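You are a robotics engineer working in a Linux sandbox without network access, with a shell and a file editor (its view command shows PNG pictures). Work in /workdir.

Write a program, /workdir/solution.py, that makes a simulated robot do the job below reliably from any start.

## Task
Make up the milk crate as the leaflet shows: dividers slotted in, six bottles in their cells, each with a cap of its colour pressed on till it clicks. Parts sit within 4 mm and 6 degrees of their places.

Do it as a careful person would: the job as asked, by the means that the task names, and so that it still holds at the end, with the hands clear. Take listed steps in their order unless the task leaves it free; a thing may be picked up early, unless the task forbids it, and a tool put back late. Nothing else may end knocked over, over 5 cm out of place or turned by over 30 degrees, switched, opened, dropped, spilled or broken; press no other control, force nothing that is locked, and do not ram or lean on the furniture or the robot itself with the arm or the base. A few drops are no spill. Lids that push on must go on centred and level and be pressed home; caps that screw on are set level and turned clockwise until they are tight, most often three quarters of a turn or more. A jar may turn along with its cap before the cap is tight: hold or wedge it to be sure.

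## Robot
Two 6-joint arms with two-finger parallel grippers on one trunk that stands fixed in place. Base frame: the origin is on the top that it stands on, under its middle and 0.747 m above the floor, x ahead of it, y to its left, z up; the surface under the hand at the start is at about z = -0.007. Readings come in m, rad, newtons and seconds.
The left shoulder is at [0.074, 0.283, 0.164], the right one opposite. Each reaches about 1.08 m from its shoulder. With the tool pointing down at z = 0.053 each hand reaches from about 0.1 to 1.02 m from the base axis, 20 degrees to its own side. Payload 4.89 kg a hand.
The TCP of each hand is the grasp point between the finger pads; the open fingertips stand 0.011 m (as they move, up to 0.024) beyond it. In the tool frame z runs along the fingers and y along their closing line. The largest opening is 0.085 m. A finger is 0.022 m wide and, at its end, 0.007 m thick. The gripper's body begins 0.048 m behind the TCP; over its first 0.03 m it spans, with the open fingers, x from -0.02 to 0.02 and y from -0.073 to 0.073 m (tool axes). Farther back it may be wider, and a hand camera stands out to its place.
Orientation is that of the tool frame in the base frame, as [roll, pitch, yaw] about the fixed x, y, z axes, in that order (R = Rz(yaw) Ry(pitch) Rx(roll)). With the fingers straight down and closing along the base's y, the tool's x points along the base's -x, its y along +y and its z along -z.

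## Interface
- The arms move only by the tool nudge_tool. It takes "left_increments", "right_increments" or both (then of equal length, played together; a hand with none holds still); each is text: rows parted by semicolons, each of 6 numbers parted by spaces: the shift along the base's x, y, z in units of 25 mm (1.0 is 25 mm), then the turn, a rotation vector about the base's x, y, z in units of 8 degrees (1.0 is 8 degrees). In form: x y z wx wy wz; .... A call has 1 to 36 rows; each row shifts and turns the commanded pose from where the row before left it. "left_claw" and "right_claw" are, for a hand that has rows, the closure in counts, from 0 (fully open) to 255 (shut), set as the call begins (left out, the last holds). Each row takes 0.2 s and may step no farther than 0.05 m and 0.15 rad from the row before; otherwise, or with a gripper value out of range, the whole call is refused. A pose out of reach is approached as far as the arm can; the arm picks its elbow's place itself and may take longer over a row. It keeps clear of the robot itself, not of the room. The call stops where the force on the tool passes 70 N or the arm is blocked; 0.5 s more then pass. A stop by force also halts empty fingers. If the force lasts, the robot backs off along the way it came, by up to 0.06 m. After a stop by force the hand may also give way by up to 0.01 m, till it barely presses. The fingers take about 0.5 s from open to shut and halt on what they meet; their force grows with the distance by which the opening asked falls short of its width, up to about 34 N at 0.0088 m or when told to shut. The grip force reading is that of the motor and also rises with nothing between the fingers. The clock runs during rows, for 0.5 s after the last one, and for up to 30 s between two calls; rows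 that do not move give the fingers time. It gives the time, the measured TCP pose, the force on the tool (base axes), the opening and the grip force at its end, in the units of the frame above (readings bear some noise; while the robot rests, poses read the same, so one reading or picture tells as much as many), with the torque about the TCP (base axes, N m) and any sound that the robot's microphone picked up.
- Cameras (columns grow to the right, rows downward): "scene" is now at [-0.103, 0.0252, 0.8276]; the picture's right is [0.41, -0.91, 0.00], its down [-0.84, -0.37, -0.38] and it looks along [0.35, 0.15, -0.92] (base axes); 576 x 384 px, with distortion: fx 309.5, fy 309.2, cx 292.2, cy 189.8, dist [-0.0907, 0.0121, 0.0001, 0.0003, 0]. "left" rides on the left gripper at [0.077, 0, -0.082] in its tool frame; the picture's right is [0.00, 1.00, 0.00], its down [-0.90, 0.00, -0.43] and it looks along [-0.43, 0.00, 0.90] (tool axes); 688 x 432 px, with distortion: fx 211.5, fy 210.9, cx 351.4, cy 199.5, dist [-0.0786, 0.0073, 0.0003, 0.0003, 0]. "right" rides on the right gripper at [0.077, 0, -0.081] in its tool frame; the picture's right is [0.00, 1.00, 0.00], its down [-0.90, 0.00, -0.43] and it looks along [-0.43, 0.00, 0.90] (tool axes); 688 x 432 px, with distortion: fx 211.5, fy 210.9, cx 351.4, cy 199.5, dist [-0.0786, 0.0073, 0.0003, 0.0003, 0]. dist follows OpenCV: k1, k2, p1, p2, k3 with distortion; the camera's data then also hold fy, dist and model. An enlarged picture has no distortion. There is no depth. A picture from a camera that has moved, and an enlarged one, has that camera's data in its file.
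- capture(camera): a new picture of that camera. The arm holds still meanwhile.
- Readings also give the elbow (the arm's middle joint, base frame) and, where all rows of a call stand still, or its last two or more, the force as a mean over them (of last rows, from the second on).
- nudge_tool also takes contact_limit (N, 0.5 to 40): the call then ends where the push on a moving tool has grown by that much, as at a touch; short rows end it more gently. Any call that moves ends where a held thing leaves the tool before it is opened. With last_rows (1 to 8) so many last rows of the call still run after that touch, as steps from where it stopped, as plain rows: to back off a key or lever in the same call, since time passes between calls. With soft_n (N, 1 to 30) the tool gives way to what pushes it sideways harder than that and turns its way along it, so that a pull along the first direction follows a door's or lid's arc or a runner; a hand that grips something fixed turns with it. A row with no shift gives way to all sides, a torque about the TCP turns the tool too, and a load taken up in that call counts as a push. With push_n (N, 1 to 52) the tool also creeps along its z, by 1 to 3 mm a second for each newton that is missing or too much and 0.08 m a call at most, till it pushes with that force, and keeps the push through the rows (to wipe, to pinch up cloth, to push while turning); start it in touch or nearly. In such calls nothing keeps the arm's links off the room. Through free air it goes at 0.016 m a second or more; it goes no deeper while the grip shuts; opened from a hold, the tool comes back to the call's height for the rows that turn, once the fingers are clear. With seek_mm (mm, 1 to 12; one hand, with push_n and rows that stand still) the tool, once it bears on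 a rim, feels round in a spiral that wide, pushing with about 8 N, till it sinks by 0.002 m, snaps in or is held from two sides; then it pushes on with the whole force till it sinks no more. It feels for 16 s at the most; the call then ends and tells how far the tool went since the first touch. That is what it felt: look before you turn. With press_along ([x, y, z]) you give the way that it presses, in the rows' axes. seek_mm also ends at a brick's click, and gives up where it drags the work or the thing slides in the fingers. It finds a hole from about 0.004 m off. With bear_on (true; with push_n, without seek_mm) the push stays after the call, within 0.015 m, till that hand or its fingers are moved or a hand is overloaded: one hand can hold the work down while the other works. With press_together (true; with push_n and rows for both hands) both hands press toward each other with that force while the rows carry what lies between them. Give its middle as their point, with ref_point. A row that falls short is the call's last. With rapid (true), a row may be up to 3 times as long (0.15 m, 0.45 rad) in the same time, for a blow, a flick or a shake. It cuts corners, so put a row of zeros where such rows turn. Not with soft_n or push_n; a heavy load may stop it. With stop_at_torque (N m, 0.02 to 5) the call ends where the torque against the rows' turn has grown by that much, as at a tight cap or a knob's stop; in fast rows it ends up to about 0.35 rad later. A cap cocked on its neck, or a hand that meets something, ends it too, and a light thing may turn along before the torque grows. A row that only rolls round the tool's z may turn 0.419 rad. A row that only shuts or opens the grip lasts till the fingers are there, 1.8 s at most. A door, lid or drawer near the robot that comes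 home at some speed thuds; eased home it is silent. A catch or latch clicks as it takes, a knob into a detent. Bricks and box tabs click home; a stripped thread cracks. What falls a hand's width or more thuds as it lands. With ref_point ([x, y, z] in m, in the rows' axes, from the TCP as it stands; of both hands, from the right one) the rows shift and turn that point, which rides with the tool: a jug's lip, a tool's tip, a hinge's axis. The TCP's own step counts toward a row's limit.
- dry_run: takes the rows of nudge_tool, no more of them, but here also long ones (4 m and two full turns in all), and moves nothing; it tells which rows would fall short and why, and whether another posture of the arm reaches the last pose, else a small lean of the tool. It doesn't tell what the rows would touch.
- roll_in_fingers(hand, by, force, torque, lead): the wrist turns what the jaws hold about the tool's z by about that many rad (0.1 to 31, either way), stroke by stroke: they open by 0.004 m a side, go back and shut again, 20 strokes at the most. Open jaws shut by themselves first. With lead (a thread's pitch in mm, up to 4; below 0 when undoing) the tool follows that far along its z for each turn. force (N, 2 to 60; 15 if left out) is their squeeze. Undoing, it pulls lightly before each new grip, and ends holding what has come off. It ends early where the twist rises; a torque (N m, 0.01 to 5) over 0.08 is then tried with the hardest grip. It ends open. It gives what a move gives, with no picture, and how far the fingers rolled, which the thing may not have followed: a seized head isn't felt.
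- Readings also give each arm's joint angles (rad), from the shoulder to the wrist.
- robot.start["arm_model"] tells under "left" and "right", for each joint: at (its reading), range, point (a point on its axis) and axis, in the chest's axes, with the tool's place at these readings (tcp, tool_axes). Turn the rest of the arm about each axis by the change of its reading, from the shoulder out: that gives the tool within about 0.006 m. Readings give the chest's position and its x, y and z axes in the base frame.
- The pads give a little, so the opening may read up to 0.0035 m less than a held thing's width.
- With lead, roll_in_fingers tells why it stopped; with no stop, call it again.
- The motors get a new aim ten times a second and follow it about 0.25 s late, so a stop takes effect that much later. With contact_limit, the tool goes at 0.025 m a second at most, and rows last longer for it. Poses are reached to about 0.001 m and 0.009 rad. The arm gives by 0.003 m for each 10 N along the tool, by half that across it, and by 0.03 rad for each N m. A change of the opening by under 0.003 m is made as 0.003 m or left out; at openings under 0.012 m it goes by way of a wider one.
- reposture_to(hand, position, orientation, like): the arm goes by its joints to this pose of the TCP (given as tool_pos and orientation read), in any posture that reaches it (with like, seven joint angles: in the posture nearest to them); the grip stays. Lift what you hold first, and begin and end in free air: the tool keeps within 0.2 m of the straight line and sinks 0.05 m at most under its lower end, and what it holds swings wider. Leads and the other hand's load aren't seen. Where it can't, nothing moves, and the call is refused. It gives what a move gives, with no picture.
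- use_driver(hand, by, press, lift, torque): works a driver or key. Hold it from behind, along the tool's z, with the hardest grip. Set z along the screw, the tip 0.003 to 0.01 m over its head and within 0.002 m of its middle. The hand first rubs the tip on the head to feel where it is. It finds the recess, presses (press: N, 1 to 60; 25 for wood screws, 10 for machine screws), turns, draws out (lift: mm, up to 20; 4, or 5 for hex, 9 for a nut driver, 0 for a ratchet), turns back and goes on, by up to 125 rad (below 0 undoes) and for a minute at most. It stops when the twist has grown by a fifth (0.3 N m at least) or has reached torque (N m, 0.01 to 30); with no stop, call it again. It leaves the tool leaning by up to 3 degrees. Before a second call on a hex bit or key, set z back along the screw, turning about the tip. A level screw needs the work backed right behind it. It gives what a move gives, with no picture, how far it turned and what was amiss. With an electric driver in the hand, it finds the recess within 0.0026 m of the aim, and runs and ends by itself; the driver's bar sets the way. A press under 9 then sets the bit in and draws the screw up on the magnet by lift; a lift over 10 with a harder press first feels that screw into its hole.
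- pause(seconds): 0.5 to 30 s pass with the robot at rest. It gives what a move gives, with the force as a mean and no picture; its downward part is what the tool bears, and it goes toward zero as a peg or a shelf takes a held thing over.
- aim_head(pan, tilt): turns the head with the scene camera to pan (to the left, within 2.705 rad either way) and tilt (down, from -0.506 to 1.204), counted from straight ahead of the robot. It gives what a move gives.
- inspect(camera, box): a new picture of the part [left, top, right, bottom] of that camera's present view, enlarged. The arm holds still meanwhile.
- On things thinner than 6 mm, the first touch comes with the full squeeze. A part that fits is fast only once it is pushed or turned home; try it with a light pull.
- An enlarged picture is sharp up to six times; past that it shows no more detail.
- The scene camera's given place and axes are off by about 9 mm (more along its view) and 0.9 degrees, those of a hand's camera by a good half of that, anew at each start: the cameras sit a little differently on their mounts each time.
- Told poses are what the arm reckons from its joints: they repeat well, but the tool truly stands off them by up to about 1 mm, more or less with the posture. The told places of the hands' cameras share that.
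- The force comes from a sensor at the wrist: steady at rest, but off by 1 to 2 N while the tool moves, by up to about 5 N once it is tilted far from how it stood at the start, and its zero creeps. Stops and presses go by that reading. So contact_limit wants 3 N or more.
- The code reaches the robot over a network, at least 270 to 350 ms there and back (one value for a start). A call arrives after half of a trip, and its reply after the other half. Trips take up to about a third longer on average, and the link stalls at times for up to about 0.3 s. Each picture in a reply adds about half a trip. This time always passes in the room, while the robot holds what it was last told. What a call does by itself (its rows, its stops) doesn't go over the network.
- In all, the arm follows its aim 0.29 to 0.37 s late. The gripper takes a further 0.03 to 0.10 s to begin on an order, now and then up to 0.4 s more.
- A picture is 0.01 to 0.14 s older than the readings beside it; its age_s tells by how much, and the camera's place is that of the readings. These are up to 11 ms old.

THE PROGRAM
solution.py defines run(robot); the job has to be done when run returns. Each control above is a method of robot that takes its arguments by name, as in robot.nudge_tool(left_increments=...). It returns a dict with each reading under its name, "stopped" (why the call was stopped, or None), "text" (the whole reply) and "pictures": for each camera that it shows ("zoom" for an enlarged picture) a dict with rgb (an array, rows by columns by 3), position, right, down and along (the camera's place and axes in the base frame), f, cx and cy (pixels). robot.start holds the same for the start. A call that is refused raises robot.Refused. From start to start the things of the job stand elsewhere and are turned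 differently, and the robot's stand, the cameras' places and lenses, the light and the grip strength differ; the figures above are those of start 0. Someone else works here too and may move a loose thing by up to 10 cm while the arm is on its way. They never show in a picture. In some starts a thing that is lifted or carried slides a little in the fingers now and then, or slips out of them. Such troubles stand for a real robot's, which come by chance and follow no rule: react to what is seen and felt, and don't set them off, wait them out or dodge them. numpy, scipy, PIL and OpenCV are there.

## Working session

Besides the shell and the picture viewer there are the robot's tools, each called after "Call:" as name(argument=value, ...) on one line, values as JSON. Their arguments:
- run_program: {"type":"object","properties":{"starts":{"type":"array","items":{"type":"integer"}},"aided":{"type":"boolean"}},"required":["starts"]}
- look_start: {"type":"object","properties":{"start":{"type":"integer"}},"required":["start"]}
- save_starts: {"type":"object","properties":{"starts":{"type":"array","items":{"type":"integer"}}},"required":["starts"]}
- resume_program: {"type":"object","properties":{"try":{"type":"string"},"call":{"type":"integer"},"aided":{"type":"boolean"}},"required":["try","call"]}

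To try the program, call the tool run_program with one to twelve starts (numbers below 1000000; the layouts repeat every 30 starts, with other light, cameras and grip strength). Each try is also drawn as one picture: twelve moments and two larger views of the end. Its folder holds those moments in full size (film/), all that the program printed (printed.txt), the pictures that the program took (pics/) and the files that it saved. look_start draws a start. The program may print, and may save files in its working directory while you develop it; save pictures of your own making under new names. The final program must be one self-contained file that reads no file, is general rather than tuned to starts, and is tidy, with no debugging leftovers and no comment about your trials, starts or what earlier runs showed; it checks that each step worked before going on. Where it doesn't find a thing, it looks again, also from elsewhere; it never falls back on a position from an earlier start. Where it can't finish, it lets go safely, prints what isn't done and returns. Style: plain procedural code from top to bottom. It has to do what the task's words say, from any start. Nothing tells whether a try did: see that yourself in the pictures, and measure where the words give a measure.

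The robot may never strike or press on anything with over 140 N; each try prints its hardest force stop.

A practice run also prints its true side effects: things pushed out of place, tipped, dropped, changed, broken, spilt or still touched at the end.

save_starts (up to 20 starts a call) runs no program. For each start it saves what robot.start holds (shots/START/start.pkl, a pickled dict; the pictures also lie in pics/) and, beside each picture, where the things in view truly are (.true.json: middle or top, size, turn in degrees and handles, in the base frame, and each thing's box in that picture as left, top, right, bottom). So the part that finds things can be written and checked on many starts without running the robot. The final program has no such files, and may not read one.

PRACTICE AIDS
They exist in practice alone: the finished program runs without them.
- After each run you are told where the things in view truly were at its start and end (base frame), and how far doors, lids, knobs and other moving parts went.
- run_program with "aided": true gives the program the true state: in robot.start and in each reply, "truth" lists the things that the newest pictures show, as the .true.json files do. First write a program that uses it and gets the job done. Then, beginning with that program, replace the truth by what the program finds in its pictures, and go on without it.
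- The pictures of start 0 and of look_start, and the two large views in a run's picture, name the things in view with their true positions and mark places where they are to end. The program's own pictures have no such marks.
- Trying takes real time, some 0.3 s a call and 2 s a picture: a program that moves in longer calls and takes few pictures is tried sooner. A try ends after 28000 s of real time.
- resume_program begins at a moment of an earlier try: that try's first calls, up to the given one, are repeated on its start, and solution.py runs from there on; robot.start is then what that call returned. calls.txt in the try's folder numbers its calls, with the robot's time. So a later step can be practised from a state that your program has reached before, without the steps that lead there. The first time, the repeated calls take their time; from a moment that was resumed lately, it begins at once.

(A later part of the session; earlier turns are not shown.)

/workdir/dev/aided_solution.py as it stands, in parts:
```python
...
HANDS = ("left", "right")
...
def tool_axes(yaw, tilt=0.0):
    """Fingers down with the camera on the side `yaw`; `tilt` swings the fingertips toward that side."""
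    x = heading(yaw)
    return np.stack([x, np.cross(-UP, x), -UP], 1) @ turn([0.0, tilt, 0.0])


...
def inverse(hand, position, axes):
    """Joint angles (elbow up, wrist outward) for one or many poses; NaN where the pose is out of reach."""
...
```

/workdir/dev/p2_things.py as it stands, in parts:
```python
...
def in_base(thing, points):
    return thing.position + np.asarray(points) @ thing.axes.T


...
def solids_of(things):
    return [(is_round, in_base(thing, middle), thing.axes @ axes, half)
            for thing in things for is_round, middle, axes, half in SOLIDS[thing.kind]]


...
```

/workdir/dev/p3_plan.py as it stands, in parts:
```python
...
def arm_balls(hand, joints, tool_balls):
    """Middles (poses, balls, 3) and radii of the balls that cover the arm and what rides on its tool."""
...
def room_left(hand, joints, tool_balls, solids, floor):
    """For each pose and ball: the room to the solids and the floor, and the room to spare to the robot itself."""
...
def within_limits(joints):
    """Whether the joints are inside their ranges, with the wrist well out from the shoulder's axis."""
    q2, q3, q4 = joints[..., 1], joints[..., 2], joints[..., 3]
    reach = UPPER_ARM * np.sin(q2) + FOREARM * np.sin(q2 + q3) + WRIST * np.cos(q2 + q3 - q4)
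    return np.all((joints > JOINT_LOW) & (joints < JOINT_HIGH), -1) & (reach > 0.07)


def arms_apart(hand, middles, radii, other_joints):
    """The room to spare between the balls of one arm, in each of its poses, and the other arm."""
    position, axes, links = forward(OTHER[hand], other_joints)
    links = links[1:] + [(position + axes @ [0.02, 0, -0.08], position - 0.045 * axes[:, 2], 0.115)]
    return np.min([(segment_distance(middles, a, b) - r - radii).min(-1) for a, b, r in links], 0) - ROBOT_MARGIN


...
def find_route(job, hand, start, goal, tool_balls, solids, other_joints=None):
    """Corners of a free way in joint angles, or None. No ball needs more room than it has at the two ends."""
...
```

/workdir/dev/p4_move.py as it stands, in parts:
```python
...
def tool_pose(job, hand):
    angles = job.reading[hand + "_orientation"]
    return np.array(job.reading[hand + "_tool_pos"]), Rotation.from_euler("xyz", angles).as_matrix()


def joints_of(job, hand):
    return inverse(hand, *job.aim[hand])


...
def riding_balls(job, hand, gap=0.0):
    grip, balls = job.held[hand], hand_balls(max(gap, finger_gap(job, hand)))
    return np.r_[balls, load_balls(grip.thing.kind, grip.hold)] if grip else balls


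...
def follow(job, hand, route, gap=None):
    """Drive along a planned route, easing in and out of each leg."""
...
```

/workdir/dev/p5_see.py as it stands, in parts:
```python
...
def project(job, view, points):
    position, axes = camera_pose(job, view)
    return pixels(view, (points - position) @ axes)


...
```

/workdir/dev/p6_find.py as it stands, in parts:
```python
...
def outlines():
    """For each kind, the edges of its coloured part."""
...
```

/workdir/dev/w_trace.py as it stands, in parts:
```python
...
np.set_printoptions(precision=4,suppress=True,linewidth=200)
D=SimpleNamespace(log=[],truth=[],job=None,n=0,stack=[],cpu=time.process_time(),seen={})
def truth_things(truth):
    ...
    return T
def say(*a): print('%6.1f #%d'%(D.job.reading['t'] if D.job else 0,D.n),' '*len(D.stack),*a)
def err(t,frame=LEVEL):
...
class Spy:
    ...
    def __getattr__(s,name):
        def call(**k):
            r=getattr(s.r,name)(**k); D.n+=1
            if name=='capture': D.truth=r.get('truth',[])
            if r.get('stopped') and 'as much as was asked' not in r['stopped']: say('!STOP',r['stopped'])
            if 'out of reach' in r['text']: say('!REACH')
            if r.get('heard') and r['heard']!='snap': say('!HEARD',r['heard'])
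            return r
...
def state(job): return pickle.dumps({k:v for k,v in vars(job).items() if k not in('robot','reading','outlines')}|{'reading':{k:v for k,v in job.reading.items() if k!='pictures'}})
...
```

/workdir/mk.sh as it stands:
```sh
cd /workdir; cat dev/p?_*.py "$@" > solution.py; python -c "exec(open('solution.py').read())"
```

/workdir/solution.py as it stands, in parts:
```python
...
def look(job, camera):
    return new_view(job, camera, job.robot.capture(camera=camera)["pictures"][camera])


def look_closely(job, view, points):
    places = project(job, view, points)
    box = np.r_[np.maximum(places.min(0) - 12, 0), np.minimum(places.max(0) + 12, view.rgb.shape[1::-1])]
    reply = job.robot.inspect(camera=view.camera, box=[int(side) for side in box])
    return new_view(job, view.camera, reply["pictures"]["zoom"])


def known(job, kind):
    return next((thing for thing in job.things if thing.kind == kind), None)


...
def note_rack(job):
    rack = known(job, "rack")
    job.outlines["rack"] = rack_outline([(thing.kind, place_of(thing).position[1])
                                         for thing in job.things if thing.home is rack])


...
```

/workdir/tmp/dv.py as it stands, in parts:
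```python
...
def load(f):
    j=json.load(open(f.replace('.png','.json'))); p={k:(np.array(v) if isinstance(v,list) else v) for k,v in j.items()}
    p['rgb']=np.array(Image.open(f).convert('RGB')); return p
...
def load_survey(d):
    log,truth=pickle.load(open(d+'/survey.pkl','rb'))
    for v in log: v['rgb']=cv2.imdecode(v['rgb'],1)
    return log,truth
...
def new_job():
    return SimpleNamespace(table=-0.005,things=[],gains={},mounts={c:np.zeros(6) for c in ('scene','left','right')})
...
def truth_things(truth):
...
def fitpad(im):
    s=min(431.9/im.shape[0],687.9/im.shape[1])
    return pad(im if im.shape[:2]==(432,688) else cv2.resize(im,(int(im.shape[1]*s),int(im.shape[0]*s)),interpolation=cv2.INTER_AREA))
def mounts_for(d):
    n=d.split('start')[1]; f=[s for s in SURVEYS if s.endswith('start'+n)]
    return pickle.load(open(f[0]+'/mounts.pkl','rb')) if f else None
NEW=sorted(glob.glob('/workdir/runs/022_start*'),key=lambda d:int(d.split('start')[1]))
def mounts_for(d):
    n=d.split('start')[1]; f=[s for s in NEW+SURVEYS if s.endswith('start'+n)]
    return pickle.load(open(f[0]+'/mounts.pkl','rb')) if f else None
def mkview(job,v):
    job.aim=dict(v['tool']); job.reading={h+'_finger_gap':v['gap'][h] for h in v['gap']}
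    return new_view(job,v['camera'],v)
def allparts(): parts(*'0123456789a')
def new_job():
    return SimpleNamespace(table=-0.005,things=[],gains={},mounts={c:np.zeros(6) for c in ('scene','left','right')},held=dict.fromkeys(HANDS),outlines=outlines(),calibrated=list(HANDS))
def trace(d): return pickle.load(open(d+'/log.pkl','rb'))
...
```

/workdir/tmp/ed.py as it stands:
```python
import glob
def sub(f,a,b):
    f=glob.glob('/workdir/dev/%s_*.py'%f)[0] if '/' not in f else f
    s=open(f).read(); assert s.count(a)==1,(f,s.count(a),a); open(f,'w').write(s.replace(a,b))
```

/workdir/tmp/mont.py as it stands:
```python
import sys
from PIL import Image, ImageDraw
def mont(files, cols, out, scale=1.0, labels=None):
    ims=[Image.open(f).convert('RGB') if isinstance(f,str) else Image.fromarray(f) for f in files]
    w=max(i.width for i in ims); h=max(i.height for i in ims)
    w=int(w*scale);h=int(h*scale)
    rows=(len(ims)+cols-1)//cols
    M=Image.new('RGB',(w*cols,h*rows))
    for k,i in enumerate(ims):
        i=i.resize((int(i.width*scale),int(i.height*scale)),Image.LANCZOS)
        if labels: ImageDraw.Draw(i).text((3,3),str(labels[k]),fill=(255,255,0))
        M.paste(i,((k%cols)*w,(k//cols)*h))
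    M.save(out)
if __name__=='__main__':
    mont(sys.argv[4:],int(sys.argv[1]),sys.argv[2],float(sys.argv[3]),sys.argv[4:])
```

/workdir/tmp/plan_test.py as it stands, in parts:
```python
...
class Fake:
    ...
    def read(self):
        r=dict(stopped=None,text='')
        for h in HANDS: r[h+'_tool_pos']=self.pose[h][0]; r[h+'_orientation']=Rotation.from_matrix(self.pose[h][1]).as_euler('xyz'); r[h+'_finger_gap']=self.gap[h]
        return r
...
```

Call:
run_program(starts=[153,155,156], aided=true)

```text
start 153: the program ran to its end; ended at 1007 s after 613 calls; force stops 0; side effects: none; picture: runs/023_start153/film.png
truly, at the start (base frame, m): milk crate middle [0.248, 0.038, 0.024], turned 93.0 degrees; long divider middle [0.436, -0.188, 0.036], turned -75.0 degrees; short divider middle [0.349, -0.211, 0.036], turned -75.0 degrees; short divider middle [0.393, -0.2, 0.036], turned -75.0 degrees; whole milk bottle middle [0.267, 0.367, 0.064], turned 8.0 degrees; whole milk bottle middle [0.409, 0.091, 0.064], turned -154.0 degrees; semi-skimmed milk bottle middle [0.064, 0.15, 0.064], turned 166.0 degrees; semi-skimmed milk bottle middle [0.428, 0.401, 0.064], turned 113.0 degrees; skimmed milk bottle middle [0.282, 0.242, 0.064], turned -44.0 degrees; skimmed milk bottle middle [0.378, 0.279, 0.064], turned -129.0 degrees; blue bottle cap middle [0.27, -0.227, -0.002], turned -40.0 degrees; blue bottle cap middle [0.309, -0.417, -0.002], turned -159.0 degrees; green bottle cap middle [0.167, -0.236, -0.002], turned 2.0 degrees; green bottle cap middle [0.315, -0.338, -0.002], turned 85.0 degrees; red bottle cap middle [0.457, -0.055, -0.002], turned -174.0 degrees; red bottle cap middle [0.163, -0.139, -0.002], turned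 97.0 degrees
truly, at the end (base frame, m): milk crate middle [0.227, 0.049, 0.024], turned 105.0 degrees; long divider middle [0.233, 0.052, 0.036], turned -85.0 degrees; short divider middle [0.397, -0.196, 0.017], turned -73.0 degrees; short divider middle [0.236, 0.02, 0.036], turned 14.0 degrees; whole milk bottle middle [0.267, 0.367, 0.064], turned 8.0 degrees; whole milk bottle middle [0.409, 0.091, 0.064], turned -154.0 degrees; semi-skimmed milk bottle middle [0.064, 0.15, 0.064], turned 166.0 degrees; semi-skimmed milk bottle middle [0.428, 0.401, 0.064], turned 113.0 degrees; skimmed milk bottle middle [0.282, 0.242, 0.064], turned -44.0 degrees; skimmed milk bottle middle [0.378, 0.279, 0.064], turned -129.0 degrees; blue bottle cap middle [0.27, -0.227, -0.002], turned -40.0 degrees; blue bottle cap middle [0.309, -0.417, -0.002], turned -159.0 degrees; green bottle cap middle [0.167, -0.236, -0.002], turned 2.0 degrees; green bottle cap middle [0.315, -0.338, -0.002], turned 85.0 degrees; red bottle cap middle [0.457, -0.055, -0.002], turned -174.0 degrees; red bottle cap middle [0.163, -0.139, -0.002], turned 97.0 degrees

start 155: the program ran to its end; ended at 9553 s after 6476 calls; force stops 0; side effects: none; picture: runs/023_start155/film.png
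truly, at the start (base frame, m): milk crate middle [0.325, -0.039, 0.032], turned -83.0 degrees; long divider middle [0.525, -0.21, 0.044], turned -80.0 degrees; short divider middle [0.436, -0.226, 0.044], turned -80.0 degrees; short divider middle [0.481, -0.218, 0.044], turned -80.0 degrees; whole milk bottle middle [0.238, 0.164, 0.072], turned 153.0 degrees; whole milk bottle middle [0.125, 0.145, 0.072], turned -66.0 degrees; semi-skimmed milk bottle middle [0.235, 0.371, 0.072], turned -133.0 degrees; semi-skimmed milk bottle middle [0.431, 0.147, 0.072], turned 112.0 degrees; skimmed milk bottle middle [0.148, 0.016, 0.072], turned 37.0 degrees; skimmed milk bottle middle [0.174, 0.252, 0.072], turned -98.0 degrees; blue bottle cap middle [0.312, -0.288, 0.006], turned -86.0 degrees; blue bottle cap middle [0.293, -0.222, 0.006], turned -178.0 degrees; green bottle cap middle [0.356, -0.197, 0.006], turned -67.0 degrees; green bottle cap middle [0.463, -0.38, 0.006], turned 92.0 degrees; red bottle cap middle [0.142, -0.082, 0.006], turned -43.0 degrees; red bottle cap middle [0.102, -0.257, 0.006], turned -110.0 degrees
truly, at the end (base frame, m): milk crate middle [0.288, 0.043, 0.032], turned -82.0 degrees; long divider middle [0.313, 0.047, 0.036], turned -82.0 degrees; short divider middle [0.468, -0.215, 0.06], turned -80.0 degrees; short divider middle [0.303, -0.01, 0.064], turned -20.0 degrees; whole milk bottle middle [0.237, 0.168, 0.072], turned 154.0 degrees; whole milk bottle middle [0.125, 0.145, 0.072], turned -66.0 degrees; semi-skimmed milk bottle middle [0.235, 0.371, 0.072], turned -133.0 degrees; semi-skimmed milk bottle middle [0.431, 0.147, 0.072], turned 112.0 degrees; skimmed milk bottle middle [0.08, -0.019, 0.072], turned 41.0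 degrees; skimmed milk bottle middle [0.174, 0.252, 0.072], turned -98.0 degrees; blue bottle cap middle [0.312, -0.288, 0.006], turned -86.0 degrees; blue bottle cap middle [0.293, -0.222, 0.006], turned -178.0 degrees; green bottle cap middle [0.356, -0.197, 0.006], turned -67.0 degrees; green bottle cap middle [0.463, -0.38, 0.006], turned 92.0 degrees; red bottle cap middle [0.131, -0.089, 0.006], turned -46.0 degrees; red bottle cap middle [0.102, -0.257, 0.006], turned -110.0 degrees

start 156: the program ran to its end; ended at 2708 s after 1871 calls; force stops 0; side effects: none; picture: runs/023_start156/film.png
truly, at the start (base frame, m): milk crate middle [0.239, -0.082, 0.032], turned -23.0 degrees; long divider middle [0.482, -0.294, 0.044], turned -79.0 degrees; short divider middle [0.394, -0.312, 0.044], turned -79.0 degrees; short divider middle [0.438, -0.303, 0.044], turned -79.0 degrees; whole milk bottle middle [0.275, 0.248, 0.026], turned -65.0 degrees; whole milk bottle middle [0.414, 0.041, 0.072], turned 42.0 degrees; semi-skimmed milk bottle middle [0.324, 0.209, 0.072], turned -117.0 degrees; semi-skimmed milk bottle middle [0.445, 0.237, 0.072], turned -93.0 degrees; skimmed milk bottle middle [0.118, 0.077, 0.072], turned -75.0 degrees; skimmed milk bottle middle [0.244, 0.088, 0.072], turned -137.0 degrees; blue bottle cap middle [0.304, -0.285, 0.006], turned 50.0 degrees; blue bottle cap middle [0.219, -0.269, 0.006], turned 89.0 degrees; green bottle cap middle [0.148, -0.277, 0.006], turned 17.0 degrees; green bottle cap middle [0.424, -0.121, 0.006], turned 43.0 degrees; red bottle cap middle [0.178, -0.459, 0.006], turned -176.0 degrees; red bottle cap middle [0.32, -0.389, 0.006], turned 80.0 degrees
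truly, at the end (base frame, m): milk crate middle [0.275, -0.018, 0.032], turned -31.0 degrees; long divider middle [0.278, -0.01, 0.044], turned -44.0 degrees; short divider middle [0.414, -0.304, 0.044], turned -83.0 degrees; short divider middle [0.301, -0.033, 0.044], turned -130.0 degrees; whole milk bottle middle [0.275, 0.248, 0.026], turned -65.0 degrees; whole milk bottle middle [0.414, 0.041, 0.072], turned 42.0 degrees; semi-skimmed milk bottle middle [0.324, 0.209, 0.072], turned -117.0 degrees; semi-skimmed milk bottle middle [0.445, 0.237, 0.072], turned -93.0 degrees; skimmed milk bottle middle [0.118, 0.077, 0.072], turned -75.0 degrees; skimmed milk bottle middle [0.256, 0.109, 0.072], turned -136.0 degrees; blue bottle cap middle [0.304, -0.285, 0.006], turned 50.0 degrees; blue bottle cap middle [0.219, -0.269, 0.006], turned 89.0 degrees; green bottle cap middle [0.148, -0.277, 0.006], turned 17.0 degrees; green bottle cap middle [0.424, -0.121, 0.006], turned 43.0 degrees; red bottle cap middle [0.178, -0.459, 0.006], turned -176.0 degrees; red bottle cap middle [0.32, -0.389, 0.006], turned 80.0 degrees
```

```bash
cd /workdir; for s in 153 155 156; do head -42 runs/023_start$s/printed.txt | cut -c1-170; echo; done
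```

```text
   1.3 #1   search 
  23.4 #16    stock 7 True [] []
  55.1 #22    !MOVED green bottle [0.42  0.402 0.048] [0.439 0.397 0.048]  err 11.0 -3.7 4.0
  69.0 #31    !MOVED rack [ 0.392 -0.2    0.007] [ 0.381 -0.197  0.007]  ?
  72.8 #35    calibrate left 6 True err -0.1 -0.1 1.3 yaw -0.1
  82.8 #38    !MOVED green bottle [0.439 0.397 0.045] [0.42  0.404 0.045]  err -8.3 3.0 1.3
  86.0 #41    !MOVED blue bottle [0.277 0.364 0.045] [0.259 0.371 0.045]  err -7.9 4.1 1.3
 103.0 #54    calibrate right 6 True err -0.9 0.1 1.4 yaw 0.4
 103.0 #54   measure survey rack 0.20 by 11.8 
 103.0 #54   stock 19 True [] [('blue bottle', [0.409, 0.092, 0.045], ''), ('blue cap', [0.27, -0.226, -0.001], ''), ('blue cap', [0.311, -0.417, -0.001], ''), ('blue bot
 103.0 #54  survey done, table -0.0076 cpu 38
 103.0 #54   --- long divider right tilt 0.0 [ 0.436 -0.188  0.   ] -> [0.    0.    0.008]  cpu 38
 118.5 #56      measure close_in rack 0.26 by 0.5 ?
 120.8 #58      measure close_in rack 0.31 by 0.1 ?
 134.4 #65     measure put crate 0.54 by 0.8 err 0.5 0.7 -1.4 yaw 0.4
 149.8 #72      touch lower short 5.0 [-0.1 -0.2  0.7] [ 0.03 -0.04  0.01]
 154.6 #75   --- short divider right tilt 0.0 [ 0.392 -0.2    0.   ] -> [0.032 0.    0.008]  cpu 39
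 157.1 #77      measure close_in rack 0.28 by 0.2 ?
 159.4 #79      measure close_in rack 0.34 by 0.5 ?
 173.8 #86     measure put crate 0.59 by 0.6 err -0.6 -0.1 -1.4 yaw 0.5
 188.5 #91      touch lower short 5.5 [-0.3 -0.2  0.3] [ 0.04 -0.04  0.01]
 193.2 #94   --- short divider right tilt 0.0 [ 0.349 -0.211  0.   ] -> [-0.032  0.     0.008]  cpu 40
 196.7 #96      measure close_in rack 0.37 by 0.7 ?
 199.1 #98      measure close_in rack 0.43 by 0.3 ?
 213.7 #105     measure put crate 0.61 by 1.0 err -0.9 -1.1 -1.4 yaw 0.4
 226.6 #110      touch lower short 41.2 [-0.9  0.2  1.1] [ 0.03 -0.15  0.02]
 227.9 #111      press [-1.3 -0.1  2.9] [0.196 0.043 0.   ]
 231.8 #114      touch lower short 41.2 [-0.5  0.6  1.6] [-0.04 -0.11  0.01]
 233.0 #115      press [-0.8  0.   3.2] [0.112 0.059 0.   ]
 236.9 #118      touch lower short 41.3 [-0.6  0.3  1.6] [ 0.03 -0.13  0.01]
 238.1 #119      press [-0.9 -0.1  2.9] [0.156 0.036 0.   ]
 242.0 #122      touch lower short 41.1 [-0.4  0.2  1.5] [ 0.   -0.08  0.01]
 243.2 #123      press [-0.8 -0.8  3. ] [ 0.14  -0.048  0.   ]
 247.1 #126      touch lower short 41.1 [-0.3  0.1  1.7] [ 0.04 -0.05  0.01]
 248.4 #127      press [-0.8 -0.5  3.2] [ 0.123 -0.01   0.   ]
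 252.3 #130      touch lower short 41.1 [-0.7  0.3  1.7] [-0.01 -0.13  0.01]
 253.5 #131      press [-0.8  0.   3.4] [0.141 0.064 0.   ]
 257.4 #134      touch lower short 41.2 [-0.9  0.   1.7] [ 0.06 -0.15  0.01]
 258.7 #135      press [-0.6 -0.3  3. ] [0.13  0.011 0.   ]
 262.7 #138      touch lower short 41.0 [-0.3  0.2  2. ] [ 0.   -0.08  0.01]
 263.9 #139      press [-0.6 -0.1  3. ] [0.082 0.054 0.   ]
 266.4 #141     !FAILED lower [0.0851, 0.0038]

   1.3 #1   search 
  22.2 #16    stock 7 True [] []
  68.7 #34    !MOVED blue cap [ 0.296 -0.217  0.002] [ 0.289 -0.239  0.002]  err -4.2 -16.8 -4.0
  68.7 #35    calibrate left 6 True err 0.2 -0.1 -0.3 yaw -0.3
  93.8 #50    !MOVED red bottle [0.18  0.254 0.051] [0.163 0.262 0.051]  err -11.4 9.8 -0.3
  96.9 #54    calibrate right 6 True err -0.4 -0.3 -0.0 yaw -0.0
  96.9 #54   measure survey rack 0.20 by 7.5 
  96.9 #54   stock 19 True [] [('blue cap', [0.311, -0.289, 0.006], ''), ('blue cap', [0.293, -0.222, 0.006], ''), ('blue bottle', [0.126, 0.148, 0.051], ''), ('blue bott
  96.9 #54  survey done, table -0.0010 cpu 36
  96.9 #54   --- long divider right tilt 0.0 [ 0.525 -0.211  0.007] -> [0.    0.    0.008]  cpu 36
 112.0 #56      measure close_in rack 0.27 by 0.1 ?
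 114.3 #58      measure close_in rack 0.30 by 0.2 ?
 127.6 #65     measure put crate 0.54 by 1.1 err 1.3 -0.1 0.0 yaw -0.0
 142.6 #72      touch lower short 5.5 [-0.8 -0.3  3.1] [-0.27  0.07 -0.02]
 147.4 #75   --- short divider right tilt 0.0 [ 0.481 -0.219  0.007] -> [0.032 0.    0.008]  cpu 37
 149.7 #77      measure close_in rack 0.29 by 0.4 ?
 152.0 #79      measure close_in rack 0.35 by 0.4 ?
 166.2 #86     measure put crate 0.60 by 1.1 err 0.2 0.1 0.0 yaw -0.1
 178.9 #91      touch lower short 41.7 [ 0.5 -0.4  1.5] [0.06 0.07 0.03]
 180.1 #92      press [ 0.3 -0.3  3.5] [-0.097 -0.022 -0.   ]
 183.9 #95      touch lower short 41.6 [0.6 0.  0.9] [-0.02  0.08  0.  ]
 185.1 #96      press [-0.2 -0.5  2.8] [-0.049 -0.011 -0.   ]
 190.9 #99      touch lower short 5.1 [0.2 0.7 0.6] [-0.08  0.05  0.01]
 195.7 #102   --- short divider right tilt 0.0 [ 0.436 -0.227  0.007] -> [-0.032  0.     0.008]  cpu 37
 199.3 #104      measure close_in rack 0.34 by 0.4 ?
 201.6 #106      measure close_in rack 0.41 by 0.6 ?
 216.2 #113     measure put crate 0.58 by 0.9 err 0.8 -0.6 0.0 yaw -0.0
 228.8 #118      touch lower short 41.6 [ 0.  -0.5  1.9] [0.07 0.01 0.  ]
 230.0 #119      press [ 0.  -0.6  3.6] [-0.018 -0.055 -0.   ]
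 233.9 #122      touch lower short 41.9 [0.8 0.7 1.4] [-0.09  0.09  0.  ]
 235.1 #123      press [0.1 0.1 2.9] [-0.076  0.064 -0.   ]
 239.1 #126      touch lower short 41.6 [-0.1  0.1  1.2] [-0.04 -0.03  0.01]
 240.3 #127      press [-0.1 -0.1  2.9] [-0.021  0.046 -0.   ]
 244.2 #130      touch lower short 41.8 [0.4 0.7 1.4] [-0.09  0.06  0.01]
 245.4 #131      press [-0.5  0.1  2.8] [0.004 0.073 0.   ]
 249.4 #134      touch lower short 41.8 [0.5 0.2 0.9] [0.   0.05 0.03]
 250.6 #135      press [ 0.  -0.4  2.7] [ 0.028 -0.034  0.   ]
 254.4 #138      touch lower short 41.6 [0.3 0.1 1. ] [0.   0.07 0.  ]
 255.6 #139      press [-0.1  0.   2.3] [-0.026  0.025 -0.   ]
 259.5 #142      touch lower short 41.7 [ 0.3 -0.2  0.7] [-0.02  0.01  0.01]
 260.7 #143      press [-0.2 -0.2  2.7] [0.008 0.053 0.   ]
 264.6 #146      touch lower short 41.7 [ 0.2 -0.4  0.9] [-0.03 -0.03 -0.02]

   1.3 #1   search 
  22.4 #16    stock 7 True [] [('blue bottle', [0.257, 0.246, 0.023], 'lying')]
  71.6 #35    calibrate left 6 True err 0.4 -0.1 0.3 yaw -0.1
 102.5 #54    calibrate right 6 True err 0.3 -0.3 0.3 yaw -0.6
 102.5 #54   measure survey rack 0.18 by 2.4 
 102.5 #54   stock 19 True [] [('blue cap', [0.219, -0.27, 0.006], ''), ('blue bottle', [0.414, 0.039, 0.052], ''), ('blue cap', [0.304, -0.286, 0.006], ''), ('blue bottl
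 102.5 #54  survey done, table -0.0007 cpu 40
 102.5 #54   --- long divider right tilt 0.0 [ 0.482 -0.296  0.007] -> [0.    0.    0.008]  cpu 40
 119.3 #56      measure close_in rack 0.28 by 1.0 ?
 121.6 #58      measure close_in rack 0.31 by 0.5 ?
 134.7 #65     measure put crate 0.55 by 0.6 err 1.1 0.1 -0.3 yaw -0.6
 149.2 #72      touch lower short 11.4 [0.2 0.8 0. ] [-0.13  0.04  0.01]
 153.7 #75   --- short divider right tilt 0.0 [ 0.438 -0.303  0.007] -> [0.032 0.    0.008]  cpu 41
 156.3 #77      measure close_in rack 0.30 by 0.7 ?
 158.6 #79      measure close_in rack 0.35 by 0.2 ?
 171.4 #86     measure put crate 0.56 by 0.7 err 1.8 -1.1 -0.3 yaw -0.1
 185.7 #91      touch lower short 5.0 [-0.1  0.3  0.8] [-0.11  0.03  0.  ]
 190.2 #94   --- short divider right tilt 0.0 [ 0.394 -0.312  0.007] -> [-0.032  0.     0.008]  cpu 41
 192.6 #96      measure close_in rack 0.36 by 1.2 ?
 194.8 #98      measure close_in rack 0.43 by 0.3 ?
 207.7 #105     measure put crate 0.58 by 0.8 err 1.7 -0.6 -0.3 yaw -0.1
 220.1 #110      touch lower short 41.8 [-0.1  0.5  0.7] [-0.07 -0.01  0.02]
 221.2 #111      press [-0.2  0.7  3.3] [ 0.101 -0.012 -0.   ]
 224.9 #114      touch lower short 41.7 [-0.1  0.7  0.6] [-0.1   0.    0.01]
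 226.0 #115      press [-0.4  1.1  2.5] [ 0.149 -0.059 -0.   ]
 229.7 #118      touch lower short 41.6 [-0.1  0.4  1. ] [-0.04  0.    0.02]
 230.8 #119      press [-0.3  0.1  2.8] [ 0.066  0.01  -0.   ]
 234.5 #122      touch lower short 41.6 [-0.1  0.5  0.7] [-0.06  0.    0.  ]
 235.6 #123      press [-0.4 -0.1  2.9] [ 0.054  0.004 -0.   ]
 239.3 #126      touch lower short 41.6 [-0.5  0.2  1.3] [-0.01 -0.02  0.01]
 240.4 #127      press [-0.3  0.   3.1] [ 0.054  0.035 -0.   ]
 244.1 #130      touch lower short 41.5 [-0.3  0.6  1.5] [-0.07  0.02  0.01]
 245.2 #131      press [-0.7  0.2  3.1] [ 0.101 -0.012 -0.   ]
 248.9 #134      touch lower short 41.7 [0.3 0.2 0.7] [-0.03  0.06 -0.01]
 250.0 #135      press [0.2 0.  3. ] [ 0.085  0.099 -0.   ]
 253.7 #138      touch lower short 41.6 [-0.3  0.3  0.7] [-0.02  0.    0.02]
 254.8 #139      press [-0.6 -0.4  3. ] [ 0.003  0.041 -0.   ]
 257.0 #141     !FAILED lower [0.0853, 0.0041]
 260.1 #144     measure put crate 0.55 by 4.7 err 2.4 -1.0 -0.3 yaw -0.9
 272.5 #149      touch lower short 41.6 [0.5 0.5 0.4] [-0.06  0.08  0.01]
 273.6 #150      press [-0.7  0.5  2.3] [ 0.078 -0.08  -0.   ]
 277.3 #153      touch lower short 41.8 [-0.6  0.4  0.7] [-0.05 -0.06  0.  ]
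```

```bash
cd /workdir
python - <<'E'
import sys; sys.path.insert(0,'tmp')
from ed import sub
sub('dev/w_trace.py',"            r=getattr(s.r,name)(**k); D.n+=1\n","            if D.n>D.cap or D.fails>D.maxfails: raise RuntimeError('cap')\n            r=getattr(s.r,name)(**k); D.n+=1\n")
sub('dev/w_trace.py',"seen={})","seen={},cap=650,fails=0,maxfails=4)")
sub('dev/w_trace.py',"def say(*a): print(","def say(*a): D.fails+=a[0]=='!FAILED'; print(")
E
cat > tmp/resume.py <<'E'
# usage: python tmp/resume.py try call -> writes tmp/state.py holding the last logged state at or before that call
import sys,pickle,base64,zlib
log=pickle.load(open('/workdir/runs/%s/log.pkl'%sys.argv[1],'rb')); v=[v for v in log if v['n']<=int(sys.argv[2])][-1]
open('/workdir/tmp/state.py','w').write('''
import base64,zlib
def resumed(robot):
    job=SimpleNamespace(**pickle.loads(zlib.decompress(base64.b64decode(%r))),outlines=outlines(),robot=robot)
    job.reading=robot.start if 'left_tool_pos' in robot.start else job.reading; D.job=job; D.n=%s; note_rack(job)
    if %s: job.aim={h:tool_pose(job,h) for h in HANDS}
    return job
'''%(base64.b64encode(zlib.compress(v['state'])),sys.argv[2],v['n']!=int(sys.argv[2])))
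print('state of call',v['n'],v['stack'])
E
cat > dev/x10.py <<'E'
def _run(robot):
    job=resumed(robot); crate=known(job,'crate'); c=in_base(crate,[-.032,0,.07]); rack=known(job,'rack')
    n=0
    for yaw in np.arange(0,6.28,.4):
        A=tool_axes(yaw,-0.45)
        cam=c-0.30*(A@[-.43,0,.9]); p=cam-A@[.077,0,-.082]
        q=inverse('left',p,A)
        if not within_limits(q) or arms_apart('left',*arm_balls('left',q,riding_balls(job,'left'))[:2],joints_of(job,'right')).min()<0.04: continue
        route=find_route(job,'left',joints_of(job,'left'),q,riding_balls(job,'left'),solids_of(job.things),joints_of(job,'right'))
        if route is None or room_left('left',[q],riding_balls(job,'left'),solids_of(job.things),0)[0].min()<0.02 or room_left('left',[q],riding_balls(job,'left'),[],0)[1].min()<0: continue
        follow(job,'left',route); v=look(job,'left'); look_closely(job,v,c+np.array(list(itertools.product((-.03,.03),repeat=3))))
        say(yaw,[(t['name'],t['centre'],t['yaw'],t['tilt']) for t in D.truth if 'div' in t['name'] or 'crate' in t['name']])
        n+=1
        if n>3: break
E
python tmp/resume.py 023_start156 110; sh mk.sh dev/w_trace.py tmp/state.py dev/x10.py; rm -rf runs/023_start155/pics runs/023_start155/log.pkl; df -h . | tail -1
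```

```text
state of call 105 ['advance', 'transfer', 'put']
/dev/vda        252G  5.6G   76G   7% /
```

Call:
resume_program(try="023_start156", call=110, aided=true)

```text
start 156: the program ran to its end; ended at 220 s after 0 calls; force stops 0; side effects: dairy short0 is still touched; picture: runs/024_start156/film.png
truly, at the start (base frame, m): milk crate middle [0.239, -0.082, 0.032], turned -23.0 degrees; long divider middle [0.482, -0.294, 0.044], turned -79.0 degrees; short divider middle [0.394, -0.312, 0.044], turned -79.0 degrees; short divider middle [0.438, -0.303, 0.044], turned -79.0 degrees; whole milk bottle middle [0.275, 0.248, 0.026], turned -65.0 degrees; whole milk bottle middle [0.414, 0.041, 0.072], turned 42.0 degrees; semi-skimmed milk bottle middle [0.324, 0.209, 0.072], turned -117.0 degrees; semi-skimmed milk bottle middle [0.445, 0.237, 0.072], turned -93.0 degrees; skimmed milk bottle middle [0.118, 0.077, 0.072], turned -75.0 degrees; skimmed milk bottle middle [0.244, 0.088, 0.072], turned -137.0 degrees; blue bottle cap middle [0.304, -0.285, 0.006], turned 50.0 degrees; blue bottle cap middle [0.219, -0.269, 0.006], turned 89.0 degrees; green bottle cap middle [0.148, -0.277, 0.006], turned 17.0 degrees; green bottle cap middle [0.424, -0.121, 0.006], turned 43.0 degrees; red bottle cap middle [0.178, -0.459, 0.006], turned -176.0 degrees; red bottle cap middle [0.32, -0.389, 0.006], turned 80.0 degrees
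truly, at the end (base frame, m): milk crate middle [0.24, -0.082, 0.032], turned -18.0 degrees; long divider middle [0.242, -0.078, 0.044], turned -26.0 degrees; short divider middle [0.21, -0.073, 0.08], turned -108.0 degrees; short divider middle [0.271, -0.092, 0.044], turned -108.0 degrees; whole milk bottle middle [0.275, 0.248, 0.026], turned -65.0 degrees; whole milk bottle middle [0.414, 0.041, 0.072], turned 42.0 degrees; semi-skimmed milk bottle middle [0.324, 0.209, 0.072], turned -117.0 degrees; semi-skimmed milk bottle middle [0.445, 0.237, 0.072], turned -93.0 degrees; skimmed milk bottle middle [0.118, 0.077, 0.072], turned -75.0 degrees; skimmed milk bottle middle [0.244, 0.088, 0.072], turned -137.0 degrees; blue bottle cap middle [0.304, -0.285, 0.006], turned 50.0 degrees; blue bottle cap middle [0.219, -0.269, 0.006], turned 89.0 degrees; green bottle cap middle [0.148, -0.277, 0.006], turned 17.0 degrees; green bottle cap middle [0.424, -0.121, 0.006], turned 43.0 degrees; red bottle cap middle [0.178, -0.459, 0.006], turned -176.0 degrees; red bottle cap middle [0.32, -0.389, 0.006], turned 80.0 degrees
```

```bash
cd /workdir && head -5 runs/024_start156/printed.txt; cat > tmp/a.py <<'E'
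exec(open('tmp/dv.py').read())
allparts()
for s in (153,156):
    for v in trace('runs/023_start%d'%s):
        if v['n'] in (65,86,105) and 'truth' in v: print(s,v['n'],[(t['name'][:5],t['centre'],t['yaw'],t['tilt']) for t in v['truth'] if 'div' in t['name'] or 'crate' in t['name']])
f=[glob.glob('runs/023_start%d/pics/%03d_*.png'%(s,n))[0] for s,n in ((153,86),(153,105),(156,86),(156,20),(156,35),(153,20))]
mont([fitpad(load(x)['rgb']) for x in f],3,'tmp/m1.png',0.95)
E
python tmp/a.py
```

```text
 220.1 #110  end cpu 0




153 65 [('milk ', [0.248, 0.038, 0.024], 93.0, 0), ('long ', [0.248, 0.038, 0.208], -87.0, 0), ('short', [0.349, -0.211, 0.036], -75.0, 0), ('short', [0.393, -0.2, 0.036], -75.0, 0)]
153 86 [('milk ', [0.248, 0.038, 0.024], 99.0, 0), ('long ', [0.249, 0.037, 0.036], -87.0, 0), ('short', [0.349, -0.211, 0.036], -75.0, 0), ('short', [0.25, 0.005, 0.208], 3.0, 0)]
153 105 [('milk ', [0.249, 0.038, 0.024], 99.0, 0), ('long ', [0.252, 0.038, 0.036], -89.0, 0), ('short', [0.243, 0.069, 0.209], 9.0, 0), ('short', [0.253, 0.006, 0.036], 9.0, 0)]
156 65 [('milk ', [0.239, -0.082, 0.032], -23.0, 0), ('long ', [0.239, -0.082, 0.216], -23.0, 0), ('short', [0.394, -0.311, 0.044], -79.0, 0), ('short', [0.439, -0.303, 0.044], -79.0, 0)]
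156 86 [('milk ', [0.24, -0.081, 0.032], -18.0, 0), ('long ', [0.241, -0.081, 0.044], -23.0, 0), ('short', [0.394, -0.311, 0.044], -79.0, 0), ('short', [0.27, -0.094, 0.216], -113.0, 0)]
156 105 [('milk ', [0.24, -0.082, 0.032], -18.0, 0), ('long ', [0.243, -0.078, 0.044], -27.0, 0), ('short', [0.21, -0.073, 0.215], -108.0, 0), ('short', [0.272, -0.092, 0.044], -108.0, 0)]Traceback (most recent call last):
  File "/workdir/tmp/a.py", line 6, in <module>
    f=[glob.glob('runs/023_start%d/pics/%03d_*.png'%(s,n))[0] for s,n in ((153,86),(153,105),(156,86),(156,20),(156,35),(153,20))]
       ~~~~~~~~~~~~~~~~~~~~~~~~~~~~~~~~~~~~~~~~~~~~~~~~~~~^^^
IndexError: list index out of range
```

View /workdir/tmp/m1.png

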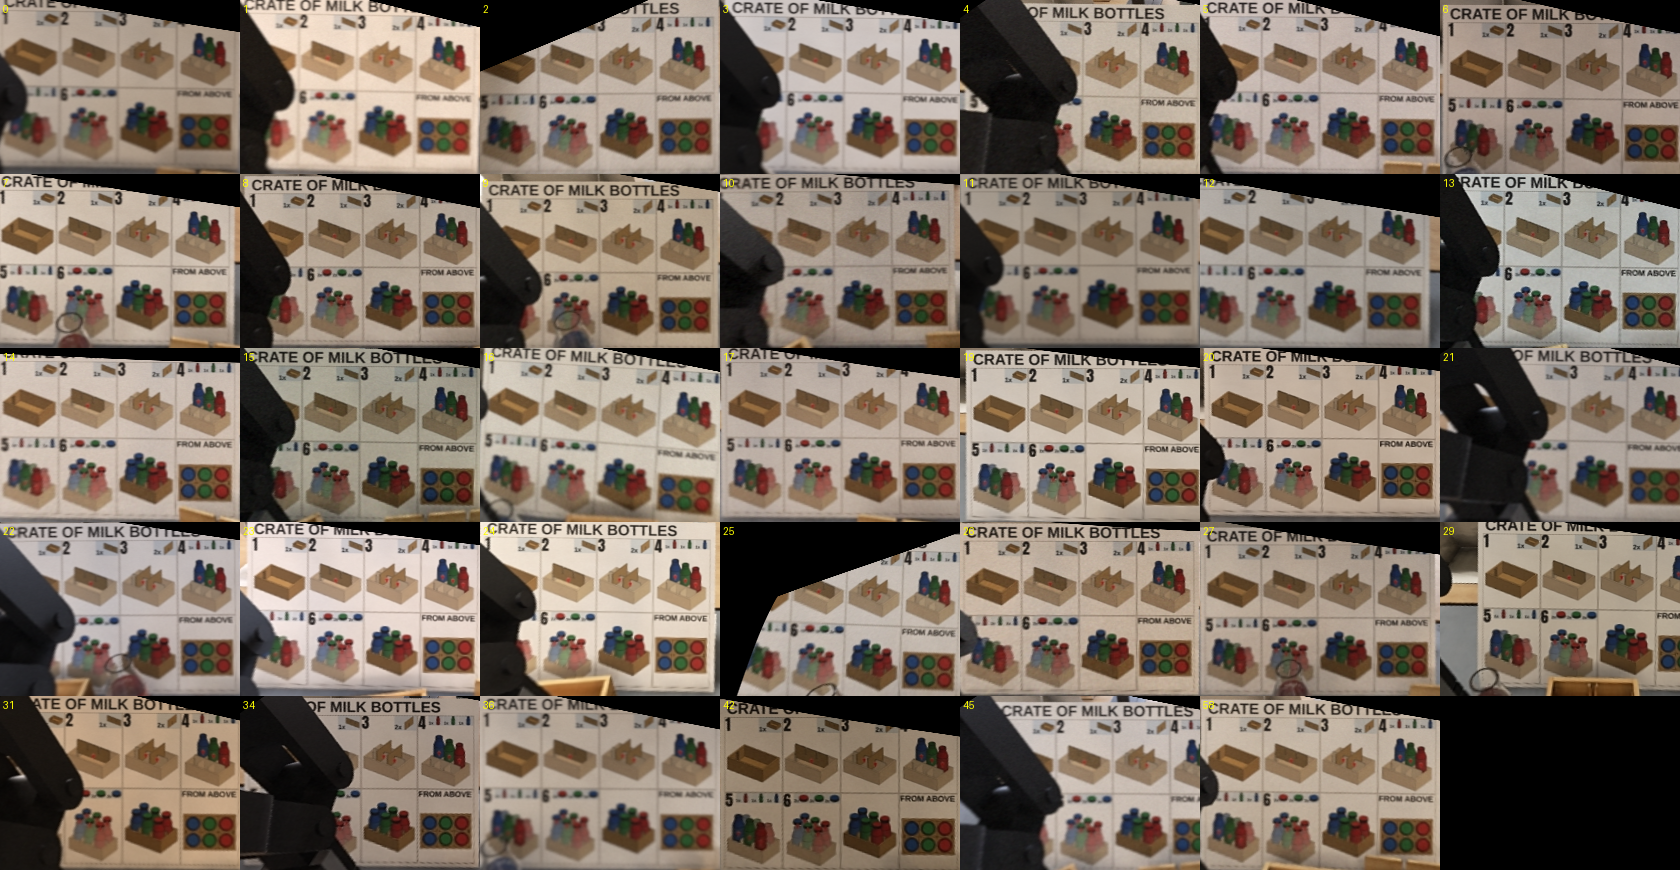

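```bash
cd /workdir && ls runs/023_start156/pics | grep png | head -50 | tr '\n' ' '; ls runs/023_start156/pics | wc -l; cat > tmp/a.py <<'E'
exec(open('tmp/dv.py').read())
allparts()
ims=[]
for d in NEW[:6]:
    log,truth=load_survey(d); job=new_job(); T=truth_things(truth); job.mounts=mounts_for(d); c=T[0]
    V=[mkview(job,v) for v in log if v['tag']=='cal' and 'dist' not in v and v['camera']!='scene']
    best=[]
    for s in (-1,1):
        U,W=np.meshgrid(np.arange(-.025,.025,.000125),np.arange(.072,0.0,-.000125))
        P=in_base(c,np.stack([0*U+s*.091,U,W],-1))
        for v in V:
            e=v.position-P[280,200]; best.append((-s*(e@c.axes[:,0])/np.linalg.norm(e)-abs(e@c.axes[:,1])/np.linalg.norm(e),len(best),cv2.remap(v.rgb,project(job,v,P).astype(np.float32),None,cv2.INTER_CUBIC)))
    im=max(best)[2]; im=np.clip(255*(im/im.max())**.7,0,255).astype(np.uint8)
    for z in range(0,72,5): im[int((72-z)*8)-1,:12]=255
    im[48,::6]=(0,255,255)
    ims.append(im)
mont(ims,6,'tmp/m1.png',0.8)
E
python tmp/a.py
```

```text
000_left.png 000_right.png 000_scene.png 007_scene.png 008_left.png 009_right.png 011_left.png 014_left.png 016_right.png 019_right.png 023_left.png 024_zoom.png 027_left.png 028_zoom.png 030_left.png 031_zoom.png 034_left.png 035_zoom.png 037_left.png 038_zoom.png 041_left.png 042_zoom.png 047_right.png 048_zoom.png 050_right.png 051_zoom.png 054_right.png 055_zoom.png 058_right.png 059_zoom.png 061_right.png 062_zoom.png 065_right.png 066_zoom.png 069_right.png 071_right.png 080_right.png 094_right.png 096_right.png 1032_right.png 105_right.png 1071_right.png 1102_right.png 1104_right.png 1111_right.png 1151_right.png 117_right.png 1191_right.png 119_right.png 1230_right.png 338
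```

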